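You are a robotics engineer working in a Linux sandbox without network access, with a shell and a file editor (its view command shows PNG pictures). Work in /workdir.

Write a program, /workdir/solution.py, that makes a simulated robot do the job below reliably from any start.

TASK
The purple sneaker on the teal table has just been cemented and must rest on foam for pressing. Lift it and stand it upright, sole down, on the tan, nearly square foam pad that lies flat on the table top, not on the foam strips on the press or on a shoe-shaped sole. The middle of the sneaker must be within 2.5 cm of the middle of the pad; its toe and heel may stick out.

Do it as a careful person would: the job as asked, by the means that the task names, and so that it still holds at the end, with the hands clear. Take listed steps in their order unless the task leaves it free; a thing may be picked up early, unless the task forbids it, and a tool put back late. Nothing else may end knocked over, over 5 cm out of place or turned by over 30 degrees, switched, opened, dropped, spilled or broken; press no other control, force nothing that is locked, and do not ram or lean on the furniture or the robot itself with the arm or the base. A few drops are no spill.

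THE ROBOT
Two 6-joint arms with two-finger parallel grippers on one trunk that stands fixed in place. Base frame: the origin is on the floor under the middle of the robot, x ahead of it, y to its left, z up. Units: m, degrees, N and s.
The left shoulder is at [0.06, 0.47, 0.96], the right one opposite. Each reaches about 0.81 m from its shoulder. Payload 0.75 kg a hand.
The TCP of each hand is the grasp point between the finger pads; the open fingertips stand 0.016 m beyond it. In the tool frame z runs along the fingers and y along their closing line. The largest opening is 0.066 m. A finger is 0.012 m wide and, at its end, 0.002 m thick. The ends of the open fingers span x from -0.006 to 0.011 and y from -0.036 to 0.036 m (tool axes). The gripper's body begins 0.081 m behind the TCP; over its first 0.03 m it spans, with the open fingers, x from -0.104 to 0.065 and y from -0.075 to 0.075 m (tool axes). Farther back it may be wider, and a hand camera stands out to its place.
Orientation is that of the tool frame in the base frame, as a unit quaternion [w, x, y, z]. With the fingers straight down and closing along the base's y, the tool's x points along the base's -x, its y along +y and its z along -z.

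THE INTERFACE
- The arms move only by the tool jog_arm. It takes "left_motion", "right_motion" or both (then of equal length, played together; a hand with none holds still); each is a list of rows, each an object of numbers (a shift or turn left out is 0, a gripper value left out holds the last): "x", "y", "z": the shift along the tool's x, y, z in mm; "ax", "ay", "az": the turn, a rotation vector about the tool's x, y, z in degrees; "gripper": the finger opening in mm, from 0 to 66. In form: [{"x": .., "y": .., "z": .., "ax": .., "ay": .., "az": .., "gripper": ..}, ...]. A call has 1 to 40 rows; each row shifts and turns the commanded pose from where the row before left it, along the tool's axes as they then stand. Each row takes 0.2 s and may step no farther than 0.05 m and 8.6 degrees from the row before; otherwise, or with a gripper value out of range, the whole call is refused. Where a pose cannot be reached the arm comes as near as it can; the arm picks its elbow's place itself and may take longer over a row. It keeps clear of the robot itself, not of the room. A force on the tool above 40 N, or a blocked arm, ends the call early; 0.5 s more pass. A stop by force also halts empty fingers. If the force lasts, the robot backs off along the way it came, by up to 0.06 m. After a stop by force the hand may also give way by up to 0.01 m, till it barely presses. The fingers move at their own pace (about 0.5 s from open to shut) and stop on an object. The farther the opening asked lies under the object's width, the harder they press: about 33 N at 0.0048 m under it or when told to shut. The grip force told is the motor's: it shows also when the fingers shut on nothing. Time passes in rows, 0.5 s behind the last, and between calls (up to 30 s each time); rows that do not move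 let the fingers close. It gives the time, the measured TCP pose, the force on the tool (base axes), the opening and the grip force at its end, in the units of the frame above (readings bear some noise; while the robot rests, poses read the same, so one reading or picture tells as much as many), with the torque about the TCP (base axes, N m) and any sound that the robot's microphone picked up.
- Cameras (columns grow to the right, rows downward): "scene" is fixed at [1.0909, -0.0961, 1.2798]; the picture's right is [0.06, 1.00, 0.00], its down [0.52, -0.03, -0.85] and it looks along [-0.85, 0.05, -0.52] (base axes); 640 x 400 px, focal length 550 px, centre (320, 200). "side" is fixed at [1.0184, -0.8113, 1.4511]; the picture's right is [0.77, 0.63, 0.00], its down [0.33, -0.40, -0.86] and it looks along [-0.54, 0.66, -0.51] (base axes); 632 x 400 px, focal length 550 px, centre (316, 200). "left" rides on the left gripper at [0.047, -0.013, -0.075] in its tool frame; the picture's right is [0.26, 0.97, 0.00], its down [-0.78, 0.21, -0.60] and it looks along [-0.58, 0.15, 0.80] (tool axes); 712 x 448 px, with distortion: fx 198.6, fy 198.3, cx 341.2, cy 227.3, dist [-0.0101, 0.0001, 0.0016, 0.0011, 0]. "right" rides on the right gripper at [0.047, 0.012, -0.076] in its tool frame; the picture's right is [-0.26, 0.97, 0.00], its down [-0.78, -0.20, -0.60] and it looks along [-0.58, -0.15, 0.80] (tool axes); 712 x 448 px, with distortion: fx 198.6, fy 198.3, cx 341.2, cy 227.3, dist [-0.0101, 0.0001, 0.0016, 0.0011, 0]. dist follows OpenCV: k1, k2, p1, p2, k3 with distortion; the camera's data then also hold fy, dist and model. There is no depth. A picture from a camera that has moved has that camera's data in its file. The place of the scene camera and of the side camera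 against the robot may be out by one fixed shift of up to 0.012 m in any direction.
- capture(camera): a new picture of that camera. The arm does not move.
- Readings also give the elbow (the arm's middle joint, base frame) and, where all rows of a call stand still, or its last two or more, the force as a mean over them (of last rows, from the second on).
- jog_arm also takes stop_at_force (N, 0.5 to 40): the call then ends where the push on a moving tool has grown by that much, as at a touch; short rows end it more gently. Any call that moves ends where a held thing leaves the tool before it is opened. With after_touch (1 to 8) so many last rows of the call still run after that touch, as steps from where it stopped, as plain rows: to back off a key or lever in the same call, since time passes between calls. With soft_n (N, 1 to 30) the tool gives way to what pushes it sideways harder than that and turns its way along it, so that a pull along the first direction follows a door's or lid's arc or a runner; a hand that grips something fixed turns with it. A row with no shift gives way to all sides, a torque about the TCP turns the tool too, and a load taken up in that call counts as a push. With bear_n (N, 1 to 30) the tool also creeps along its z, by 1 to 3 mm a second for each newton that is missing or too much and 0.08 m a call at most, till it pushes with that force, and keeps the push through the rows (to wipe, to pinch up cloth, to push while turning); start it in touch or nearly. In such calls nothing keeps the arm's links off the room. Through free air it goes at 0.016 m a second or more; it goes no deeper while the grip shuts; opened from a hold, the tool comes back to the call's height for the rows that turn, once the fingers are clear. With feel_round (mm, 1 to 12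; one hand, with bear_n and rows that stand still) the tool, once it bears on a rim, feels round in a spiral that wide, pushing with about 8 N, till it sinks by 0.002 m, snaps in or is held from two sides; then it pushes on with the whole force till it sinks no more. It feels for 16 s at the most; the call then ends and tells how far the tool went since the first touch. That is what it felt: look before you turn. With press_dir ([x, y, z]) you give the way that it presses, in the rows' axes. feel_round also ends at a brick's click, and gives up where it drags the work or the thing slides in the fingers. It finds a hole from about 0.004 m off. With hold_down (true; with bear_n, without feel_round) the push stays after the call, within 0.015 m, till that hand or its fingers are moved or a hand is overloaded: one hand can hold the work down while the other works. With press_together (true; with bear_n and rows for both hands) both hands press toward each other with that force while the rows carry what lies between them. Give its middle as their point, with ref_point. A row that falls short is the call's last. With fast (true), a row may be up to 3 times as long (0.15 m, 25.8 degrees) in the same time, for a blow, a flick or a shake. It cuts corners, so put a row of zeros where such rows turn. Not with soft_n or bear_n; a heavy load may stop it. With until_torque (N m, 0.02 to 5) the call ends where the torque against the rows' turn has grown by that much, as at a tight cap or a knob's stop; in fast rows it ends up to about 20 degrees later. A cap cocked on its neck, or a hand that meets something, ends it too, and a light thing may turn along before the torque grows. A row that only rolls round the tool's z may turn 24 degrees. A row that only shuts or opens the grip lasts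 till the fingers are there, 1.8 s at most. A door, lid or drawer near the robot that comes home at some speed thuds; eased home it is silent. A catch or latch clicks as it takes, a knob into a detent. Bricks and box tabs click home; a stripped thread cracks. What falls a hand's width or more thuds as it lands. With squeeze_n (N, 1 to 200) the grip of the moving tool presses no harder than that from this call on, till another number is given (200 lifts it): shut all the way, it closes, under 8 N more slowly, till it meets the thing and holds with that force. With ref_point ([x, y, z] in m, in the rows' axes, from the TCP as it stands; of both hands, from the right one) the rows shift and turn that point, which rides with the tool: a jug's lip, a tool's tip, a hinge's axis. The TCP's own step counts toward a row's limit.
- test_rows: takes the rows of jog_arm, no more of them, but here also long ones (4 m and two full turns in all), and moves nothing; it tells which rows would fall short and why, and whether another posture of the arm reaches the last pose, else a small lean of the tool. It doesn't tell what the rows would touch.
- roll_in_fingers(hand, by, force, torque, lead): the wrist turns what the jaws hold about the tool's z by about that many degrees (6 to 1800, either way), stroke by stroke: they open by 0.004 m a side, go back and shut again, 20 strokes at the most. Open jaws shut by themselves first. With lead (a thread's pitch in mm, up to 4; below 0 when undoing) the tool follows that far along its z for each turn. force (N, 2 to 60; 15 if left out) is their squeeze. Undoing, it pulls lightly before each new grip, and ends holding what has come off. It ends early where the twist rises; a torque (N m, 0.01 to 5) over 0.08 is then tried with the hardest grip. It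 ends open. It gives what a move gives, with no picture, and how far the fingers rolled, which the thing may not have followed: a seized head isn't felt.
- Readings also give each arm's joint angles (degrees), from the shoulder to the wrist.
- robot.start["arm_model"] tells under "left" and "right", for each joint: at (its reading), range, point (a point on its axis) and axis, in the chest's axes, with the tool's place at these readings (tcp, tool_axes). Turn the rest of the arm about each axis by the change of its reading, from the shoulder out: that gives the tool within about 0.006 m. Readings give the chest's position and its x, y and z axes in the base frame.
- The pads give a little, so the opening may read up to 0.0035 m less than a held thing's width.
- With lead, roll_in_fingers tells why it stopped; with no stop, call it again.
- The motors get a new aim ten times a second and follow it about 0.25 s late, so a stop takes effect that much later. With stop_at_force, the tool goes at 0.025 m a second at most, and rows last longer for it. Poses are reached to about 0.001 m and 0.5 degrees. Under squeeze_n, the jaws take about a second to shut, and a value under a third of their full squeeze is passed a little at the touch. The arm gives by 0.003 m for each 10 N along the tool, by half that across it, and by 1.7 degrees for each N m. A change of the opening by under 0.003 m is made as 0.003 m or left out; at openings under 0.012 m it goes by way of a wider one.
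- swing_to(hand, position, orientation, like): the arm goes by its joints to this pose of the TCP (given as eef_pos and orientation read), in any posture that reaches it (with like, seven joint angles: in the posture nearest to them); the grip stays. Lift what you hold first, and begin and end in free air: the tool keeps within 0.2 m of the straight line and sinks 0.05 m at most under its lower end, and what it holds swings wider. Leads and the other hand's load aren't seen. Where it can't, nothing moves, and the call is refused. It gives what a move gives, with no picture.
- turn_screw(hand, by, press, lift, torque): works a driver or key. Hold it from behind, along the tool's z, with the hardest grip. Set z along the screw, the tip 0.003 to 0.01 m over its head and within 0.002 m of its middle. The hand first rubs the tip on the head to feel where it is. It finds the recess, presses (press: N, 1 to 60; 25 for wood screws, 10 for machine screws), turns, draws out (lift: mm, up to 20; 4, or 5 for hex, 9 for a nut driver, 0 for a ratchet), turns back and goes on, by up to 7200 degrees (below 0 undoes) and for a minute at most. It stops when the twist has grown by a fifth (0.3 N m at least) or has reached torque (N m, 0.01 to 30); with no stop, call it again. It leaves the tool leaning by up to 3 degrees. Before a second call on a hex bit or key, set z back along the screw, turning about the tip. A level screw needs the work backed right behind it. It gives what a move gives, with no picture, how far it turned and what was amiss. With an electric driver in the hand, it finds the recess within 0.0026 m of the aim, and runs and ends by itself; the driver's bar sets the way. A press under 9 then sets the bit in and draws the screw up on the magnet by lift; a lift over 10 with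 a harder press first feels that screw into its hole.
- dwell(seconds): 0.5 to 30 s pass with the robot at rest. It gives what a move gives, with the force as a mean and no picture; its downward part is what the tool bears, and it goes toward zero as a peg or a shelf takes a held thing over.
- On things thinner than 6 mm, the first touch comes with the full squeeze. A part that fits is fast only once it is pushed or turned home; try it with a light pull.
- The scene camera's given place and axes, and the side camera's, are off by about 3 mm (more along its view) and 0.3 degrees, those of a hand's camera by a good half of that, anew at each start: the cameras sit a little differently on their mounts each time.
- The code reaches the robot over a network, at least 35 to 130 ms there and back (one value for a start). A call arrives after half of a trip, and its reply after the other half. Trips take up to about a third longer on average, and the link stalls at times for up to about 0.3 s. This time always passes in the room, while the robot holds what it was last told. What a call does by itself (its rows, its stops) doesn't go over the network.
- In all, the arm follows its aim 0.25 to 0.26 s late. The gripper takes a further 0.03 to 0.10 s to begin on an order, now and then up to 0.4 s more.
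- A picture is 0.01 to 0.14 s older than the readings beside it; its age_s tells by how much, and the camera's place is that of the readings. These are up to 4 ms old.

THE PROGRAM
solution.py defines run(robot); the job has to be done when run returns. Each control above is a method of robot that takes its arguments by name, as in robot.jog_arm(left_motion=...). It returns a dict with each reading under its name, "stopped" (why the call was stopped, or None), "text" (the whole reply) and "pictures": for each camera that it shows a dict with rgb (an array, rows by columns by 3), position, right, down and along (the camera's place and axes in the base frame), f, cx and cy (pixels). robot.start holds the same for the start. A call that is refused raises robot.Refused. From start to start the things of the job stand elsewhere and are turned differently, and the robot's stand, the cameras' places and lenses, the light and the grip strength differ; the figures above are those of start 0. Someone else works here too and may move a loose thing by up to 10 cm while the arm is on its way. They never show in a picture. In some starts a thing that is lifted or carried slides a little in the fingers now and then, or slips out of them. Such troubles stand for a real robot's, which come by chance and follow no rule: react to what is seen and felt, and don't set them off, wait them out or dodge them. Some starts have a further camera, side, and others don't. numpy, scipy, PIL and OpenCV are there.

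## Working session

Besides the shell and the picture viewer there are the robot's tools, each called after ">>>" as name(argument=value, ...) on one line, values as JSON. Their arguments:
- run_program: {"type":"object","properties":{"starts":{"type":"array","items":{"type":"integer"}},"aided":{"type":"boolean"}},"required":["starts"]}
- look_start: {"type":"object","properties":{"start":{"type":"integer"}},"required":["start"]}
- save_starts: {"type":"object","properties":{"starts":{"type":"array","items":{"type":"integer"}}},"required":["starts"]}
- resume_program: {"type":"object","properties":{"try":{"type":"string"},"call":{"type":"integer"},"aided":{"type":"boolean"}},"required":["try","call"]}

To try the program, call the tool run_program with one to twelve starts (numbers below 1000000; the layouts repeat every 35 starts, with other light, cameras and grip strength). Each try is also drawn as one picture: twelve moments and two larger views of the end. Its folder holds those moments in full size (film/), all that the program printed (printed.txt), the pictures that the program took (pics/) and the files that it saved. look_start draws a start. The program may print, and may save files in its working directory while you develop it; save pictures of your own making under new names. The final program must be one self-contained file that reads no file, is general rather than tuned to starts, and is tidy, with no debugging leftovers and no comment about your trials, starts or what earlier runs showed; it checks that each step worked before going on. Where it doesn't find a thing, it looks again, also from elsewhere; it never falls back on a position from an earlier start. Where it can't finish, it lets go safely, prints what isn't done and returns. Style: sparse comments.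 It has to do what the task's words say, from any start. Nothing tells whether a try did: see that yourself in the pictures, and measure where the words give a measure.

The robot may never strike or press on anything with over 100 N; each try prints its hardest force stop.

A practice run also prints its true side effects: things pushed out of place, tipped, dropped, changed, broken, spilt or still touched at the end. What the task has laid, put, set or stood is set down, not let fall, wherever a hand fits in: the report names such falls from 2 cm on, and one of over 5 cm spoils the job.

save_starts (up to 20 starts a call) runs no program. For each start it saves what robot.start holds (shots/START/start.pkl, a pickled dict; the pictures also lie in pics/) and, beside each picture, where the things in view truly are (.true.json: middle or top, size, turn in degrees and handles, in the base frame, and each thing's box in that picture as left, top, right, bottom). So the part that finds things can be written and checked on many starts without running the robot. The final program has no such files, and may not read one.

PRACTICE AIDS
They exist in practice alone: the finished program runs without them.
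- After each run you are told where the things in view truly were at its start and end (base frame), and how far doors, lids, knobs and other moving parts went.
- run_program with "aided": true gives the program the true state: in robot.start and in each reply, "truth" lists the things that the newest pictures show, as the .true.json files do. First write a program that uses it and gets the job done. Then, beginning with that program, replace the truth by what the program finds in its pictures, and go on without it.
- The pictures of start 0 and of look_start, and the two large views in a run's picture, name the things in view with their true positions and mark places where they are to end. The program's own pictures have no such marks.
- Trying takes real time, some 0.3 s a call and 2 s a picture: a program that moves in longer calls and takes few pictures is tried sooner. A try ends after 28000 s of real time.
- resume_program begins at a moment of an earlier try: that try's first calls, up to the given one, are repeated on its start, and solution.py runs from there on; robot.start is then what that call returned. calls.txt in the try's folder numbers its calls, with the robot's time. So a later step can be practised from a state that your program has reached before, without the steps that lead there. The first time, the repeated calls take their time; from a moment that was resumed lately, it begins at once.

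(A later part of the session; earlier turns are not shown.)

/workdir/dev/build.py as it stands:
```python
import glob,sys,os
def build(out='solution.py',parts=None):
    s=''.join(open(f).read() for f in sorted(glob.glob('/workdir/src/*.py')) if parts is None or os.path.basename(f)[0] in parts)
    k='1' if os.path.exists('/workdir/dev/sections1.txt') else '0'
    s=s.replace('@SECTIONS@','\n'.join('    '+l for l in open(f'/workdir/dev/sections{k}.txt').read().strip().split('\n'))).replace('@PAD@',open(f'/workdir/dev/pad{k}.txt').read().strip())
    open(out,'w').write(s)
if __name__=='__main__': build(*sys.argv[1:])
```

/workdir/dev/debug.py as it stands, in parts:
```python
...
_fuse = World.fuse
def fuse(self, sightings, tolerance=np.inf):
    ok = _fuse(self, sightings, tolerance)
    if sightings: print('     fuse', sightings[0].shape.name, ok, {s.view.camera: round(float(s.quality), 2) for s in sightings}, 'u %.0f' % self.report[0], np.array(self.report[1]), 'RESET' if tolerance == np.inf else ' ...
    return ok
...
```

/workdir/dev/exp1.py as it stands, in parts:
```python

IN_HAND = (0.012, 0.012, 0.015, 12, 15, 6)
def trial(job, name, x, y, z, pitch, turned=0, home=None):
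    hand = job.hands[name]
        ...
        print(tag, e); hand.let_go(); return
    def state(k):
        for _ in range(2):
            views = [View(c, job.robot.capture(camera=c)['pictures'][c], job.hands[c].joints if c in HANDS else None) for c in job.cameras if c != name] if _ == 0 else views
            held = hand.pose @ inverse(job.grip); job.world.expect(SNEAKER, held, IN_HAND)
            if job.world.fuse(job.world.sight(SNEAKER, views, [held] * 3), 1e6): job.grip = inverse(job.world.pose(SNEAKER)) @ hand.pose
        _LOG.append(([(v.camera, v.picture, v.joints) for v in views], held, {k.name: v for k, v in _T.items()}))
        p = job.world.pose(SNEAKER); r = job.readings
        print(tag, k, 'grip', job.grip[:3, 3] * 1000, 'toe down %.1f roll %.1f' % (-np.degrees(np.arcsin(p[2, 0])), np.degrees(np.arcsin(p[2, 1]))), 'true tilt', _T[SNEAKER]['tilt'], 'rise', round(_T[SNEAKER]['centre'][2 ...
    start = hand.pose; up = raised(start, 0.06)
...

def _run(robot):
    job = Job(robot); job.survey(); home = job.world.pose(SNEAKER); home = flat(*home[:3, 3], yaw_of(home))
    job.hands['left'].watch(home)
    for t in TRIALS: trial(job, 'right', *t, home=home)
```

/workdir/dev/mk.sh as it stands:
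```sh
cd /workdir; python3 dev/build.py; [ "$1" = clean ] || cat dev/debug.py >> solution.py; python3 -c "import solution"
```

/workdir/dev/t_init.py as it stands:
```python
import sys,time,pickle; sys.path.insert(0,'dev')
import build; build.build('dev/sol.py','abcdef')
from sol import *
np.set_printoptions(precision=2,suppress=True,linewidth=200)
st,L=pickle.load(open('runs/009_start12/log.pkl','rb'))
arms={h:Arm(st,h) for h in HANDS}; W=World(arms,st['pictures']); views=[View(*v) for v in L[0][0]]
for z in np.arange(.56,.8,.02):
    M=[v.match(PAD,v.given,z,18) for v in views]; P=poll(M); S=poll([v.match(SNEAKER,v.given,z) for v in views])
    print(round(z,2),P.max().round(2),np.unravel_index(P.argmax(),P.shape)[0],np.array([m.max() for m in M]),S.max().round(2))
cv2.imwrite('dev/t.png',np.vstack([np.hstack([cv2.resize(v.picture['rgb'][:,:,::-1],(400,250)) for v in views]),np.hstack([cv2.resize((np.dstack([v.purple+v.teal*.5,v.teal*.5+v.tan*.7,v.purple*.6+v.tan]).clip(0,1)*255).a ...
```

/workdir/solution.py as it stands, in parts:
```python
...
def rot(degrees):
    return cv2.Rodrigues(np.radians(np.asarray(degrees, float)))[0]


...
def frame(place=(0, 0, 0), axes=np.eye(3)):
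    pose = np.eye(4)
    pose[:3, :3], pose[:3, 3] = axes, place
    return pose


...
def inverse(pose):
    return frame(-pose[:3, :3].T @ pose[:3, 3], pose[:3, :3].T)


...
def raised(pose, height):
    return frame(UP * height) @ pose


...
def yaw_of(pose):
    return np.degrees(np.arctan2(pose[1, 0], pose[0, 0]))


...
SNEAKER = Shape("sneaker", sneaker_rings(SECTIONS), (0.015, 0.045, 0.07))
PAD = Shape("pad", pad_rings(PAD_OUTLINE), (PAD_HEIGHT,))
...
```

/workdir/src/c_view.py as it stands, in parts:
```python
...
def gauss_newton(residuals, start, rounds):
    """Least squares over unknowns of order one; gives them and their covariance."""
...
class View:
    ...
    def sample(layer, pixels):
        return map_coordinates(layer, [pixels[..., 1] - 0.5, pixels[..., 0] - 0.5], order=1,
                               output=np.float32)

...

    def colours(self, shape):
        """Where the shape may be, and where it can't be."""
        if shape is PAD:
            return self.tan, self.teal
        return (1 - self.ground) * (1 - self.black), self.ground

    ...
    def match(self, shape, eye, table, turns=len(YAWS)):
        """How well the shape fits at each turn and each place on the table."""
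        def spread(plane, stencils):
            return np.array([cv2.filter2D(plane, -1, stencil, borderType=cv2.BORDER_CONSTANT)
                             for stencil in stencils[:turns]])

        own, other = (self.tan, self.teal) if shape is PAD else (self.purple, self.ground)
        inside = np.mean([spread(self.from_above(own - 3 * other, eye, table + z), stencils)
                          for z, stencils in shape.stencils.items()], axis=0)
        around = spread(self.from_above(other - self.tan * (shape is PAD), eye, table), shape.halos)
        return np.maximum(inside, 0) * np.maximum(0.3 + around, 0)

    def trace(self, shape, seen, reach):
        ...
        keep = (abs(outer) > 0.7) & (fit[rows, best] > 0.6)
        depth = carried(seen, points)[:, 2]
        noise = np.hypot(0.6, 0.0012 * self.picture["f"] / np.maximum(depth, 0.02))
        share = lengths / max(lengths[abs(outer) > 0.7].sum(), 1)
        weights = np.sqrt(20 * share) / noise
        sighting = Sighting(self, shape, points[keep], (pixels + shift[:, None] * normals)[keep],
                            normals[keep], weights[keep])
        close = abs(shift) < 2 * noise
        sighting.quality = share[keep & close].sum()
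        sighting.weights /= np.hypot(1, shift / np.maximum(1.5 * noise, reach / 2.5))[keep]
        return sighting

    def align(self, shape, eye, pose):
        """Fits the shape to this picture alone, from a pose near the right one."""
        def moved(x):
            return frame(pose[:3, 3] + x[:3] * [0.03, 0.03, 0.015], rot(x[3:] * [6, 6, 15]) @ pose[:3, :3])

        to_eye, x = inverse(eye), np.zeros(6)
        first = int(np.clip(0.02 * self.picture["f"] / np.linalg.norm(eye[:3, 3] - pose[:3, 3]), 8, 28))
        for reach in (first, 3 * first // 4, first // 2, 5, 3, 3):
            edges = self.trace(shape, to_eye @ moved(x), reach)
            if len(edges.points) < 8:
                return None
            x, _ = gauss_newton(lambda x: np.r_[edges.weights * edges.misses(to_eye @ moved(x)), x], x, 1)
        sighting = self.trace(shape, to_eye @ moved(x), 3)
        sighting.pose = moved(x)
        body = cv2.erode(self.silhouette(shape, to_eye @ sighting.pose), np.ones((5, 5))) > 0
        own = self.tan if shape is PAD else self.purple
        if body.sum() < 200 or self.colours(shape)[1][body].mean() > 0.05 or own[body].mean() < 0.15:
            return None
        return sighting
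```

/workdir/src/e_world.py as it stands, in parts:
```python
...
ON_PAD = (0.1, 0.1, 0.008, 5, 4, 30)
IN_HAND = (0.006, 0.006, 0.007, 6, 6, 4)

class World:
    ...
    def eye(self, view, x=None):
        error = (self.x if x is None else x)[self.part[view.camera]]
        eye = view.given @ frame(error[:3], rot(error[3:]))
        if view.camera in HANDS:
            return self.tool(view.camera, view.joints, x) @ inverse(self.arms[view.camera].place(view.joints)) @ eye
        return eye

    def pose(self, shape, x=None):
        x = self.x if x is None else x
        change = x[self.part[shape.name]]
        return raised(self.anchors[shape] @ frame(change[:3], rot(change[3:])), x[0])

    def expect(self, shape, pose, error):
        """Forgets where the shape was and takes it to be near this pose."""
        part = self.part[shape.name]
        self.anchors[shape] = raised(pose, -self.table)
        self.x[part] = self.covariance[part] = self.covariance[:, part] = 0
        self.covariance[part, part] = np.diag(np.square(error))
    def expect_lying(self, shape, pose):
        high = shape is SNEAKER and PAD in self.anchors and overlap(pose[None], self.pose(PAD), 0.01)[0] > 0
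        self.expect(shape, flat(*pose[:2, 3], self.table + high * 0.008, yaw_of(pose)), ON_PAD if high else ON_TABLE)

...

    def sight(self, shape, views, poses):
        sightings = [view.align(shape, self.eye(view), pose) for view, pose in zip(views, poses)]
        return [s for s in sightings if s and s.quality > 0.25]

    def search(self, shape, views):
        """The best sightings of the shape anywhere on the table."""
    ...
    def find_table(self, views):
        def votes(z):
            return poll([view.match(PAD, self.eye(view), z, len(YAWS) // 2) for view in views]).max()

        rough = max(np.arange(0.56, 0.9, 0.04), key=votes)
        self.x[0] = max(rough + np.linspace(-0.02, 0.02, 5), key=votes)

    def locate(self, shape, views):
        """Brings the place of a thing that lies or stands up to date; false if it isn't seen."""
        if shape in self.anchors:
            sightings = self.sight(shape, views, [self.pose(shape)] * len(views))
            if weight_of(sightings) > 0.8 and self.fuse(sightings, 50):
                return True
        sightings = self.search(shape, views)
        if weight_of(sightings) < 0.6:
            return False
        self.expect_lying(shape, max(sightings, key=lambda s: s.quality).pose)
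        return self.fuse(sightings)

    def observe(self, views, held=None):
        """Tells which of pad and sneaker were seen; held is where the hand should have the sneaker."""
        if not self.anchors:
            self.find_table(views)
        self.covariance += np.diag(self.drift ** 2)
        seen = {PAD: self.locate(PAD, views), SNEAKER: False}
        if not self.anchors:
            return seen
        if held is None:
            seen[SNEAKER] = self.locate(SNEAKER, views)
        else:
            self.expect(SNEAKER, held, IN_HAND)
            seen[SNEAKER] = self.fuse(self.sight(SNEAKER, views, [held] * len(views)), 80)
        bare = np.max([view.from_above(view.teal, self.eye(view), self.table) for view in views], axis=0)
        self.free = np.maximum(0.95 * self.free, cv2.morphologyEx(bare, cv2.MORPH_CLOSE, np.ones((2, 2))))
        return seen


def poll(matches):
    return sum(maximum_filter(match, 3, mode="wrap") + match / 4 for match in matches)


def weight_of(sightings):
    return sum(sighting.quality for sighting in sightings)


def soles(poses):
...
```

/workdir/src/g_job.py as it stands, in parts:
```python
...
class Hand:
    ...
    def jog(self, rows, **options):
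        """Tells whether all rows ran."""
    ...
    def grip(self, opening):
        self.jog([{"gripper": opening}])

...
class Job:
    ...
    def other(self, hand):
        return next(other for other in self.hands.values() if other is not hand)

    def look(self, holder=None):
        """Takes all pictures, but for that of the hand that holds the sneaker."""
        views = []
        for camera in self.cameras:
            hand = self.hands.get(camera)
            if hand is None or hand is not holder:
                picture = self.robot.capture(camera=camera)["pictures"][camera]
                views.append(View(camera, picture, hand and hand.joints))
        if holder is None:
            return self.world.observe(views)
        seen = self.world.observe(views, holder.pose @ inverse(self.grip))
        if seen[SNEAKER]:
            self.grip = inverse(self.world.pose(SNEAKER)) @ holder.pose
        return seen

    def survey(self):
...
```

View /workdir/dev/t.png

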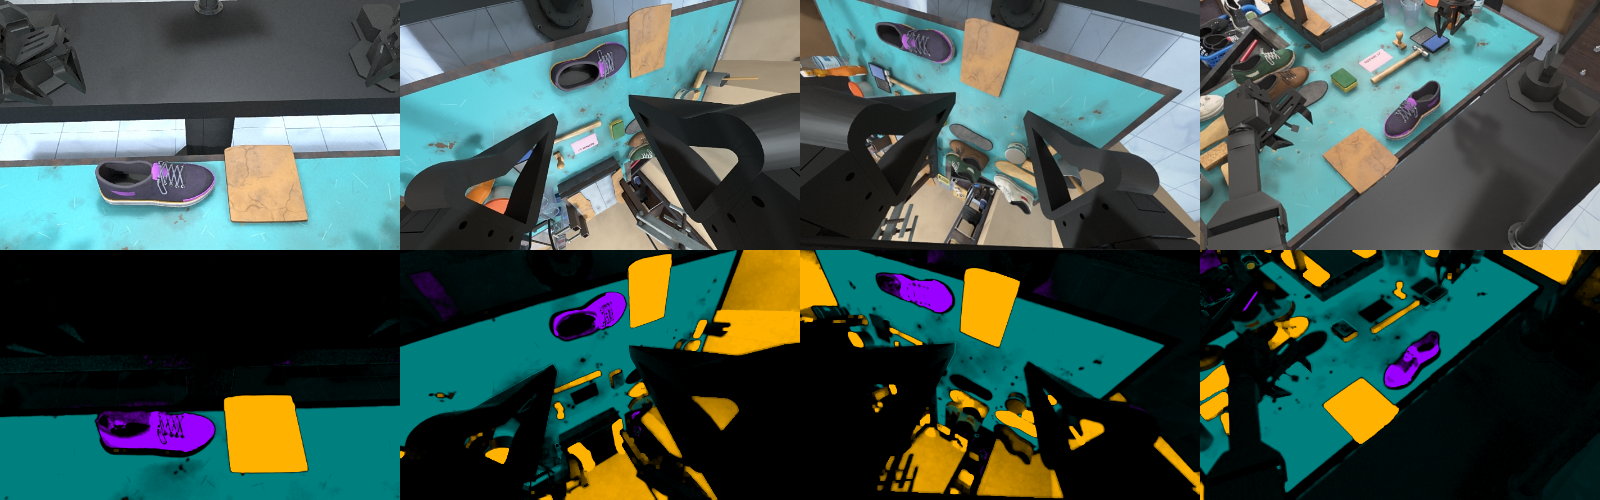

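```bash
cd /workdir; python3 - <<'EOF'
s=open('src/c_view.py').read()
s=s.replace('''        sighting.quality = share[keep & close].sum()
''','''        spilt = self.sample(self.own_colour(shape), pixels + 5 * normals) * (abs(outer) > 0.7)
        sighting.quality = share[keep & close].sum() - np.sum(share * spilt) / 2
''')
s=s.replace('''    def colours(self, shape):''','''    def own_colour(self, shape):
        return self.tan if shape is PAD else self.purple

    def colours(self, shape):''')
s=s.replace("        own, other = (self.tan, self.teal) if shape is PAD else (self.purple, self.ground)\n","        own, other = self.own_colour(shape), self.colours(shape)[1]\n")
s=s.replace('''        sighting.pose = moved(x)
''','''        sighting.pose = moved(x)
        sighting.quality -= x @ x / 60
''')
s=s.replace('''        own = self.tan if shape is PAD else self.purple
        if body.sum() < 200 or self.colours(shape)[1][body].mean() > 0.05 or own[body].mean() < 0.15:
            return None
        return sighting''','''        own, other = self.own_colour(shape)[body], self.colours(shape)[1][body]
        return sighting if len(own) > 200 and own.mean() > 0.15 and other.mean() < 0.05 else None''')
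open('src/c_view.py','w').write(s)

s=open('src/e_world.py').read()
s=s.replace("IN_HAND = (0.006, 0.006, 0.007, 6, 6, 4)","IN_HAND = (0.008, 0.002, 0.012, 4, 10, 4)")
s=s.replace('''        return raised(self.anchors[shape] @ frame(change[:3], rot(change[3:])), x[0])

    def expect(self, shape, pose, error):
        """Forgets where the shape was and takes it to be near this pose."""
        part = self.part[shape.name]
        self.anchors[shape] = raised(pose, -self.table)
''','''        anchor, pivot = self.anchors[shape]
        return raised(anchor @ frame(pivot + change[:3], rot(change[3:])) @ frame(-pivot), x[0])

    def expect(self, shape, pose, error, pivot=np.zeros(3)):
        """Forgets where the shape was and takes it to be near this pose."""
        part = self.part[shape.name]
        self.anchors[shape] = raised(pose, -self.table), pivot
''')
a=s.index("    def fuse("); b=s.index("    def sight(")
s=s[:a]+'''    def fuse(self, sightings, tolerance):
        """Takes the sightings in, less a stray one, unless they are too great a surprise."""
        root = np.linalg.cholesky(self.covariance)

        def misses(u):
            x = self.x + root @ u
            return [s.weights * s.misses(inverse(self.eye(s.view, x)) @ self.pose(s.shape, x)) for s in sightings]

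        for _ in range(2):
            if weight_of(sightings) < 0.5:
                break
            u, covariance = gauss_newton(lambda u: np.concatenate([u] + misses(u)), 0 * self.x, 3)
            costs = [miss @ miss for miss in misses(u)]
            self.report = (u @ u, costs)
            if u @ u < tolerance and max(costs) < tolerance:
                self.x, self.covariance = self.x + root @ u, root @ covariance @ root.T
                return True
            sightings = [s for s, cost in zip(sightings, costs) if cost < max(costs)]
        return False

'''+s[b:]
a=s.index("    def locate("); b=s.index("        bare = ")
s=s[:a]+'''    def locate(self, shape, views):
        """Brings the place of a thing that lies or stands up to date; false if it isn't seen."""
        found = self.search(shape, views)
        if shape in self.anchors:
            tracked = self.sight(shape, views, [self.pose(shape)] * len(views))
            if weight_of(tracked) > weight_of(found) - 0.25 and self.fuse(tracked, 35):
                return True
        if not found:
            return False
        before = self.x.copy(), self.covariance.copy(), dict(self.anchors)
        self.expect_lying(shape, max(found, key=lambda s: s.quality).pose)
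        if self.fuse(found, 35):
            return True
        self.x, self.covariance, self.anchors = before
        return False

    def locate_held(self, views, tool, grip):
        """Follows the sneaker as it shifts in the fingers. It teaches nothing about arms and cameras."""
        pose, seen = tool @ inverse(grip), False
        before = self.x.copy(), self.covariance.copy()
        for _ in range(2):
            self.expect(SNEAKER, pose, IN_HAND, grip[:3, 3])
            if self.fuse(self.sight(SNEAKER, views, [pose] * len(views)), 100):
                pose, seen = self.pose(SNEAKER), True
            self.x, self.covariance = before[0].copy(), before[1].copy()
        self.expect(SNEAKER, pose, IN_HAND)
        return seen

    def observe(self, views, held=None):
        """Tells which of pad and sneaker were seen; held is the tool's pose and its grip."""
        if not self.anchors:
            self.find_table(views)
        self.covariance += np.diag(self.drift ** 2)
        seen = {PAD: self.locate(PAD, views), SNEAKER: False}
        if not self.anchors:
            return seen
        seen[SNEAKER] = self.locate_held(views, *held) if held else self.locate(SNEAKER, views)
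'''+s[b:]
open('src/e_world.py','w').write(s)
s=open('src/g_job.py').read()
s=s.replace("self.world.observe(views, holder.pose @ inverse(self.grip))","self.world.observe(views, (holder.pose, self.grip))")
open('src/g_job.py','w').write(s)
s=open('dev/debug.py').read()
s=s.replace("def fuse(self, sightings, tolerance=np.inf):","def fuse(self, sightings, tolerance):\n    self.report = (0, []); fresh = bool(sightings) and self.covariance[self.part[sightings[0].shape.name].start, self.part[sightings[0].shape.name].start] > 0.005").replace("'RESET' if tolerance == np.inf else ''","'RESET' if fresh else ''")
open('dev/debug.py','w').write(s)
s=open('dev/exp1.py').read()
a=s.index("        for _ in range(2):"); b=s.index("        p = job.world.pose(SNEAKER); r")
s=s[:a]+"        job.look(hand)\n"+s[b:]
s=s.replace("IN_HAND = (0.012, 0.012, 0.015, 12, 15, 6)\n","").replace("    def state(k):","    def state(k):")
s=s.replace("def _run(robot):\n    job = Job(robot); job.survey();","def _run(robot):\n    job = Job(robot); job.survey(); job.hands['right'].grip(0); weak = job.readings['right_grasp_force']; job.hands['right'].grip(66); print('TRIAL force', weak)\n    if weak > 20: job.hands['right'].jog([{'gripper': 66}], squeeze_n=SQUEEZE)\n    pass;")
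open('dev/exp1.py','w').write(s)
EOF
cat >> dev/t_init.py <<'EOF'
print(W.observe(views),W.pose(PAD)[:3,3],yaw_of(W.pose(PAD)),W.pose(SNEAKER)[:3,3])
EOF
python3 dev/t_init.py | tail -1; export OMP_NUM_THREADS=1 OPENBLAS_NUM_THREADS=1; (python3 dev/t_world.py side > /tmp/a.txt &  python3 dev/t_world.py side,scene > /tmp/b.txt; wait); for f in a b; do head -35 /tmp/$f.txt | sed -E 's/ u [0-9]+ \[[^]]*\]//g' | awk '/False/ || /\] -?(8|9)[0-9]\.[0-9] /'; echo; done
bash dev/mk.sh; cat dev/exp1.py >> solution.py; cat >> solution.py <<'EOF'
SQUEEZE=13
TRIALS=[(-.035,.03,.07,0),(-.04,.03,.064,0),(-.032,.03,.078,0),(-.04,.03,.07,0,180),(-.036,.03,.077,0,180),(-.045,.03,.06,0,180),(-.03,.03,.06,10),(-.03,.03,.07,10),(-.025,.03,.06,20),(-.032,.03,.055,20),(-.02,.03,.06,30),(-.042,.03,.072,-10,180),(-.035,-.033,.07,0),(-.04,-.033,.07,0,180),(-.03,-.033,.062,10),(-.025,-.033,.06,20)]
EOF
```

```text
{<sol.Shape object at 0x7fe8b6aa11d0>: True, <sol.Shape object at 0x7fe8bff142f0>: True} [0.33 0.11 0.71] -90.23694509136645 [ 0.34 -0.14  0.71]
16 z0 0.71 | pad True | sneaker False [4.3 6.1 1.4] -0.3 t 1.5 0.9
27 z0 0.71 | pad True | sneaker False [ 2.5  4.7 -5.4] -0.3 t 1.6 1.0

 9 z0 0.66 | pad True | sneaker True [ -1.7  28.4 -25.3] 90.0 [ -7.2  -9.9 -24.7] 3.1 t 1.1 0.7
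16 z0 0.70 | pad True | sneaker False [ 5.2 14.8 -4.8] -0.3 t 1.1 0.7
19 z0 0.67 | pad True | sneaker False [ 35.2  51.2 -56.6] 90.2 t 1.1 0.7
26 z0 0.64 | pad True | sneaker False [ 37.   41.4 -67.1] -91.6 t 1.0 0.6
27 z0 0.54 | pad True | sneaker False [  23.2   43.4 -169.8] -91.9 t 1.0 0.7
```

>>> run_program(starts=[8,34], aided=true)

```text
start 8: the program crashed; ended at 133 s after 105 calls; force stops 0; side effects: none; picture: runs/010_start8/film.png
truly, at the start (base frame, m): freshly cemented purple sneaker middle [0.381, -0.152, 0.759], turned 90.0 degrees; foam pad middle [0.346, 0.228, 0.716], turned 34.0 degrees; sponge middle [0.6, 0.025, 0.726]; black rubber sole middle [0.644, 0.21, 0.714], turned -90.0 degrees; hammer middle [0.515, -0.19, 0.724], turned -92.0 degrees; tin lid middle [0.58, 0.45, 0.76], turned -100.0 degrees; index card middle [0.608, -0.15, 0.711], turned -90.0 degrees; cement tin middle [0.58, 0.45, 0.736], turned -100.0 degrees; rubber stamp middle [0.605, -0.285, 0.749], turned -180.0 degrees; brown soleless shoe middle [0.751, 0.22, 0.75], turned -89.0 degrees
truly, at the end (base frame, m): freshly cemented purple sneaker middle [0.388, -0.144, 0.759], turned 91.0 degrees; foam pad middle [0.346, 0.228, 0.716], turned 34.0 degrees; hammer middle [0.515, -0.19, 0.724], turned -92.0 degrees; rubber stamp middle [0.605, -0.285, 0.749], turned -180.0 degrees; index card middle [0.608, -0.15, 0.711], turned -90.0 degrees; ink pad middle [0.54, -0.405, 0.718], turned -90.0 degrees; sponge middle [0.6, 0.025, 0.726]; small spray bottle trigger middle [0.525, -0.521, 0.89], turned to -0.0 degrees (shut 0.0, open 20.0); black rubber sole middle [0.644, 0.21, 0.714], turned -90.0 degrees; small spray bottle middle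 [0.535, -0.55, 0.822], turned -70.0 degrees; plastic cup middle [0.685, -0.435, 0.77], turned 90.0 degrees; tin lid middle [0.58, 0.45, 0.76], turned -100.0 degrees
truly, parts that move: small spray bottle trigger turns from 0 (shut) to 20 (open) degrees: -0 at the start, -0 to -0 on the way, -0 at the end
067 f 21.1  
     slide to [ 358. -183.  789.] err [-0.7  2.   2.9] 1.0deg
  t129.0 right rows 1  grip 40 F [-2.2, -3.2, 3.9] w 0.0397 f 0.1  
  t131.4 right rows 9   F [0.4, 1.8, -8.9] w 0.0397 f 0.0  
     slide to [ 356. -183.  911.] err [3.9 1.1 3. ] 0.4deg
  t132.5 right rows 1  grip 66 F [6.3, 7.0, -3.9] w 0.0658 f 0.1  
     fuse pad True {'scene': 0.95, 'right': 0.96, 'left': 0.92, 'side': 0.85} u 1 [1.9 4.2 2.3 2. ] 
     fuse sneaker True {'scene': 0.93, 'right': 0.97, 'left': 0.98, 'side': 0.95} u 6 [ 5.1  5.2 11.2  4.9] RESET
LOOK [True, True] | pad [347.5 228.6 711. ] yaw 33.6 tilt 0.7 ERR [1.5 0.7 1. ] -0.4 truetilt 0 | sneaker [ 388.6 -145.4  711.6] yaw 91.3 tilt 0.1 ERR [ 0.7 -1.5  1.6] 0.3 truetilt 0
Traceback (most recent call last):
  File "solution.py", line 966, in run
    try: _run(_Spy(robot))
         ~~~~^^^^^^^^^^^^^
  File "solution.py", line 997, in _run
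    for t in TRIALS: trial(job, 'right', *t, home=home)
                     ~~~~~^^^^^^^^^^^^^^^^^^^^^^^^^^^^^
  File "solution.py", line 975, in trial
    hand.swing(backed(sn @ grip, 0.12)); hand.settle(backed(sn @ grip, 0.075), 0.008); job.look()
    ~~~~~~~~~~^^^^^^^^^^^^^^^^^^^^^^^^^
  File "solution.py", line 931, in g
    ok = f(self, goal, **o)
  File "solution.py", line 699, in swing
    self.follow([start + share * change for share in eased(max(abs(change) / [4, 4, 5, 6, 6, 7]))])
    ~~~~~~~~~~~^^^^^^^^^^^^^^^^^^^^^^^^^^^^^^^^^^^^^^^^^^^^^^^^^^^^^^^^^^^^^^^^^^^^^^^^^^^^^^^^^^^^
  File "solution.py", line 688, in follow
    for count in range(int(max(apart(aim, goal) / [0.045, 8])) + 1, 0, -1):
                               ~~~~~^^^^^^^^^^^
  File "solution.py", line 63, in apart
    return np.array([np.linalg.norm(step[:3, 3]), np.linalg.norm(turn_of(step))])
                                                                 ~~~~~~~^^^^^^
  File "solution.py", line 27, in turn_of
    return Rotation.from_matrix(matrix[:3, :3]).as_rotvec(degrees=True)
           ~~~~~~~~~~~~~~~~~~~~^^^^^^^^^^^^^^^^
  File "scipy/spatial/transform/_rotation.pyx", line 1143, in scipy.spatial.transform._rotation.Rotation.from_matrix
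ValueError: Non-positive determinant (left-handed or null coordinate frame) in rotation matrix 0: [[ 0. -0. -0.]
 [-0.  0.  0.]
 [-0.  0.  0.]].

start 34: the program crashed; ended at 125 s after 94 calls; force stops 0; side effects: none; picture: runs/010_start34/film.png
truly, at the start (base frame, m): freshly cemented purple sneaker middle [0.331, -0.229, 0.759], turned 90.0 degrees; foam pad middle [0.329, 0.098, 0.716], turned 62.0 degrees; hammer middle [0.465, -0.24, 0.724], turned -92.0 degrees; rubber stamp middle [0.555, -0.335, 0.749], turned -180.0 degrees; index card middle [0.558, -0.2, 0.711], turned -90.0 degrees; ink pad middle [0.49, -0.455, 0.718], turned -90.0 degrees; small spray bottle trigger middle [0.475, -0.571, 0.89], turned to -0.0 degrees (shut 0.0, open 20.0); sponge middle [0.55, -0.025, 0.726]; plastic cup middle [0.635, -0.485, 0.77], turned 90.0 degrees; small spray bottle middle [0.485, -0.6, 0.822], turned -70.0 degrees; black rubber sole middle [0.594, 0.16, 0.714], turned -90.0 degrees; plastic cup middle [0.75, -0.485, 0.77], turned 90.0 degrees; lid middle [0.615, -0.63, 0.776], turned 90.0 degrees; brown soleless shoe middle [0.701, 0.17, 0.75], turned -89.0 degrees; tub middle [0.615, -0.63, 0.744], turned 90.0 degrees; tin lid middle [0.53, 0.4, 0.76], turned -100.0 degrees
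truly, at the end (base frame, m): freshly cemented purple sneaker middle [0.234, -0.242, 0.759], turned 90.0 degrees; foam pad middle [0.329, 0.098, 0.716], turned 62.0 degrees; hammer middle [0.465, -0.24, 0.724], turned -92.0 degrees; rubber stamp middle [0.555, -0.335, 0.749], turned -180.0 degrees; ink pad middle [0.49, -0.455, 0.718], turned -90.0 degrees; index card middle [0.558, -0.2, 0.711], turned -90.0 degrees; small spray bottle trigger middle [0.475, -0.571, 0.89], turned to -0.0 degrees (shut 0.0, open 20.0); sponge middle [0.55, -0.025, 0.726]; small spray bottle middle [0.485, -0.6, 0.822], turned -70.0 degrees; black rubber sole middle [0.594, 0.16, 0.714], turned -90.0 degrees; plastic cup middle [0.635, -0.485, 0.77], turned 90.0 degrees
truly, parts that move: small spray bottle trigger turns from 0 (shut) to 20 (open) degrees: -0 at the start, -0 to -0 on the way, -0 at the end
rip 0 F [3.0, 3.0, 5.1] w 0.0004 f 0.1  
  t120.5 right rows 1  grip 40 F [-6.2, -4.8, -0.2] w 0.0404 f 0.1  
TRIAL x -0.032 y 0.03 z 0.078 pitch 0 turned 0 the fingers missed the collar
  t123.0 right rows 9   F [-0.3, -0.4, -11.4] w 0.0404 f 0.1  
     slide to [ 301. -264.  912.] err [ 0.9 -2.9  0.1] 1.0deg
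  t124.0 right rows 1  grip 66 F [-0.3, -3.6, -9.5] w 0.066 f 0.0  
     fuse pad True {'scene': 0.71, 'right': 0.95, 'left': 0.83, 'side': 0.61} u 1 [1.7 2.7 2.6 1.4] 
     fuse sneaker True {'scene': 0.49, 'right': 0.52, 'left': 0.94} u 3 [2.7 1.5 4.1] RESET
LOOK [True, True] | pad [327.   99.4 711.4] yaw 61.3 tilt 0.7 ERR [-2.   1.4  1.4] -0.7 truetilt 0 | sneaker [ 231.2 -243.2  711.8] yaw 90.4 tilt 0.2 ERR [-3.  -1.2  1.8] 0.4 truetilt 0
Traceback (most recent call last):
  File "solution.py", line 966, in run
    try: _run(_Spy(robot))
         ~~~~^^^^^^^^^^^^^
  File "solution.py", line 997, in _run
    for t in TRIALS: trial(job, 'right', *t, home=home)
                     ~~~~~^^^^^^^^^^^^^^^^^^^^^^^^^^^^^
  File "solution.py", line 975, in trial
    hand.swing(backed(sn @ grip, 0.12)); hand.settle(backed(sn @ grip, 0.075), 0.008); job.look()
    ~~~~~~~~~~^^^^^^^^^^^^^^^^^^^^^^^^^
  File "solution.py", line 931, in g
    ok = f(self, goal, **o)
  File "solution.py", line 699, in swing
    self.follow([start + share * change for share in eased(max(abs(change) / [4, 4, 5, 6, 6, 7]))])
    ~~~~~~~~~~~^^^^^^^^^^^^^^^^^^^^^^^^^^^^^^^^^^^^^^^^^^^^^^^^^^^^^^^^^^^^^^^^^^^^^^^^^^^^^^^^^^^^
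  File "solution.py", line 689, in follow
    step = inverse(aim) @ between(aim, goal, 1 / count)
                          ~~~~~~~^^^^^^^^^^^^^^^^^^^^^^
  File "solution.py", line 73, in between
    rot(share * turn_of(b @ inverse(a))) @ a[:3, :3])
                ~~~~~~~^^^^^^^^^^^^^^^^
  File "solution.py", line 27, in turn_of
    return Rotation.from_matrix(matrix[:3, :3]).as_rotvec(degrees=True)
           ~~~~~~~~~~~~~~~~~~~~^^^^^^^^^^^^^^^^
  File "scipy/spatial/transform/_rotation.pyx", line 1143, in scipy.spatial.transform._rotation.Rotation.from_matrix
ValueError: Non-positive determinant (left-handed or null coordinate frame) in rotation matrix 0: [[ 1.9e+15  5.4e+13 -4.4e+14]
 [-7.1e+13 -1.9e+12  1.6e+13]
 [-4.1e+14 -1.1e+13  9.2e+13]].
```

```bash
cd /workdir; for s in 8 34; do grep TRIAL runs/010_start$s/printed.txt | cut -c7- | sed 's/turned /t/; s/pitch /p/; s/true tilt/tt/; s/ log.*//'; echo; done
```

```text
force 16.4
x -0.035 y 0.03 z 0.07 p0 t0 lifted  grip [-38.   28.6  63.9] toe down 11.7 roll 10.5 tt 16 rise 0.048 of 0.058 w 0.0062 20.9
x -0.035 y 0.03 z 0.07 p0 t0 carried grip [-42.   27.2  63.7] toe down 24.6 roll 3.1 tt 24 rise 0.046 of 0.06 w 0.0062 20.6
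x -0.04 y 0.03 z 0.064 p0 t0 lifted  grip [-38.8  25.9  66. ] toe down -0.5 roll -4.2 tt 3 rise 0.06 of 0.058 w 0.0058 21.6
x -0.04 y 0.03 z 0.064 p0 t0 carried grip [ 17.3  24.9 122.2] toe down -0.5 roll 0.7 tt 0 rise 0.0 of 0.062 w 0.0 16.2
x -0.032 y 0.03 z 0.078 p0 t0 lifted  grip [-30.   27.2  77.7] toe down -0.6 roll -5.6 tt 9 rise 0.065 of 0.059 w 0.0067 21.7
x -0.032 y 0.03 z 0.078 p0 t0 carried grip [-30.8  24.2  77.8] toe down -0.6 roll -6.9 tt 10 rise 0.068 of 0.062 w 0.0067 20.9
r t in TRIALS: trial(job, 'right', *t, home=home)

force 25.5
x -0.035 y 0.03 z 0.07 p0 t0 lifted  grip [-40.   30.   68.3] toe down 17.2 roll 0.6 tt 17 rise 0.048 of 0.06 w 0.0069 11.3
x -0.035 y 0.03 z 0.07 p0 t0 carried grip [-40.   28.9  68.2] toe down 17.8 roll 1.0 tt 18 rise 0.048 of 0.06 w 0.0069 11.6
x -0.04 y 0.03 z 0.064 p0 t0 lifted  grip [-44.5  28.5  61.9] toe down 21.2 roll 4.1 tt 21 rise 0.045 of 0.062 w 0.006 13.2
x -0.04 y 0.03 z 0.064 p0 t0 carried grip [-44.3  28.3  62.4] toe down 21.4 roll 2.9 tt 21 rise 0.045 of 0.061 w 0.0064 14.0
x -0.032 y 0.03 z 0.078 p0 t0 the fingers missed the collar
r t in TRIALS: trial(job, 'right', *t, home=home)
```

```bash
cd /workdir && ls && wc -l src/*.py dev/*.py && cat dev/mk.sh && cat src/a_geometry.py src/d_arm.py
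```

```text
dev
pics
runs
shots
solution.py
src
start0
    94 src/a_geometry.py
    86 src/b_shapes.py
   151 src/c_view.py
    44 src/d_arm.py
   173 src/e_world.py
    73 src/f_plan.py
   269 src/g_job.py
    53 dev/ba.py
    32 dev/ba2.py
    88 dev/base.py
     7 dev/build.py
    24 dev/col.py
    15 dev/crop.py
    21 dev/crops.py
    64 dev/debug.py
    30 dev/exp1.py
    18 dev/fing.py
    69 dev/fitshape.py
    26 dev/fr.py
    22 dev/he.py
    48 dev/he2.py
    33 dev/hull.py
    10 dev/list.py
    13 dev/mont.py
    22 dev/ortho.py
    23 dev/padres.py
    21 dev/padshape.py
   561 dev/sol.py
    20 dev/t_align.py
    11 dev/t_init.py
    24 dev/t_plan.py
    21 dev/t_world.py
    12 dev/tri.py
    12 dev/tri2.py
    13 dev/views.py
    20 dev/vis.py
  2223 total
cd /workdir; python3 dev/build.py; [ "$1" = clean ] || cat dev/debug.py >> solution.py; python3 -c "import solution"
"""Stand the purple sneaker, sole down, on the middle of the tan foam pad.

The outlines of sneaker and pad are fitted in all cameras; the same fits calibrate the arms
and the cameras. A hand pinches the collar's side wall and carries the sneaker low over the
table. Where no single arm spans the way, the sneaker is set down once and changes hands.
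"""
from itertools import product

import cv2
import numpy as np
from scipy.interpolate import PchipInterpolator
from scipy.ndimage import map_coordinates, maximum_filter
from scipy.spatial.transform import Rotation

HANDS = ("left", "right")
UP = np.array([0.0, 0.0, 1.0])
FINGERS_DOWN = np.diag([-1.0, 1.0, -1.0])


# ---------------------------------------------------------------- geometry

def rot(degrees):
    return cv2.Rodrigues(np.radians(np.asarray(degrees, float)))[0]


def turn_of(matrix):
    return Rotation.from_matrix(matrix[:3, :3]).as_rotvec(degrees=True)


def frame(place=(0, 0, 0), axes=np.eye(3)):
    pose = np.eye(4)
    pose[:3, :3], pose[:3, 3] = axes, place
    return pose


def flat(x, y, z, yaw):
    """Level poses; the arguments may be arrays."""
    x, y, z, angle = np.broadcast_arrays(x, y, z, np.radians(yaw))
    cos, sin, zero = np.cos(angle), np.sin(angle), np.zeros(x.shape)
    entries = [cos, -sin, zero, x, sin, cos, zero, y, zero, zero, zero + 1, z, zero, zero, zero, zero + 1]
    return np.stack(entries, axis=-1).reshape(x.shape + (4, 4))


def inverse(pose):
    return frame(-pose[:3, :3].T @ pose[:3, 3], pose[:3, :3].T)


def carried(pose, points):
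    return points @ pose[:3, :3].T + pose[:3, 3]


def raised(pose, height):
    return frame(UP * height) @ pose


def backed(tool, distance):
    return tool @ frame(-UP * distance)


def apart(a, b):
    """Distance and angle between two poses."""
    step = inverse(a) @ b
    return np.array([np.linalg.norm(step[:3, 3]), np.linalg.norm(turn_of(step))])


def eased(steps):
    count = max(1, int(np.ceil(np.pi / 2 * steps)))
    return (1 - np.cos(np.linspace(0, np.pi, count + 1)[1:])) / 2


def between(a, b, share):
    return frame(a[:3, 3] + share * (b[:3, 3] - a[:3, 3]),
                 rot(share * turn_of(b @ inverse(a))) @ a[:3, :3])


def yaw_of(pose):
    return np.degrees(np.arctan2(pose[1, 0], pose[0, 0]))


def tilt_of(pose):
    return np.degrees(np.arccos(np.clip(pose[2, 2], -1, 1)))


def wrap(degrees):
    return (degrees + 180) % 360 - 180


def gap(a, b):
    return np.linalg.norm(a[:2, 3] - b[:2, 3])


def ramp(value, zero, one):
    return np.clip((value - zero) / (one - zero), 0, 1)



# ---------------------------------------------------------------- arms

class Arm:
    """The kinematics of one arm, as its own readings have them."""

    def __init__(self, start, hand):
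        model = start["arm_model"][hand]
        chest = frame(start["chest position"], np.transpose(start["chest axes"]))
        self.used = [k for k, (low, high) in enumerate(model["range"]) if low < high]
        self.home, self.limits, points, axes = (
            np.array(model[key])[self.used] for key in ("at", "range", "point", "axis"))
        self.points, self.axes = carried(chest, points), axes @ chest[:3, :3].T
        tool_axes = Rotation.from_matrix(np.transpose(model["tool_axes"])).as_matrix()
        self.tool = chest @ frame(model["tcp"], tool_axes)
        self.shoulder, elbow, wrist = self.points[[1, 2, 4]]
        self.span = np.linalg.norm(elbow - self.shoulder) + np.linalg.norm(wrist - elbow)
        self.wrist = carried(inverse(self.tool), wrist)

    def links(self, joints):
        poses = [np.eye(4)]
        for point, axis, angle in zip(self.points, self.axes, joints - self.home):
            turn = rot(axis * angle)
            poses.append(poses[-1] @ frame(point - turn @ point, turn))
        return np.array(poses[1:])

    def place(self, joints):
        return self.links(joints)[-1] @ self.tool

    def solve(self, pose, joints):
        """The joint angles near these that put the tool at the pose, or as near as it gets."""
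        for _ in range(40):
            links = self.links(joints)
            tool = links[-1] @ self.tool
            miss = np.r_[pose[:3, 3] - tool[:3, 3], 0.2 * np.radians(turn_of(pose @ inverse(tool)))]
            if np.linalg.norm(miss) < 1e-4:
                break
            axes = np.einsum("kij,kj->ki", links[:, :3, :3], self.axes)
            points = np.einsum("kij,kj->ki", links[:, :3, :3], self.points) + links[:, :3, 3]
            slope = np.hstack([np.cross(axes, tool[:3, 3] - points), 0.2 * axes])
            step = np.degrees(np.linalg.solve(slope @ slope.T + 2e-4 * np.eye(len(joints)), slope @ miss))
            joints = np.clip(joints + step / max(1, abs(step).max() / 15), *self.limits.T)
        return joints
```

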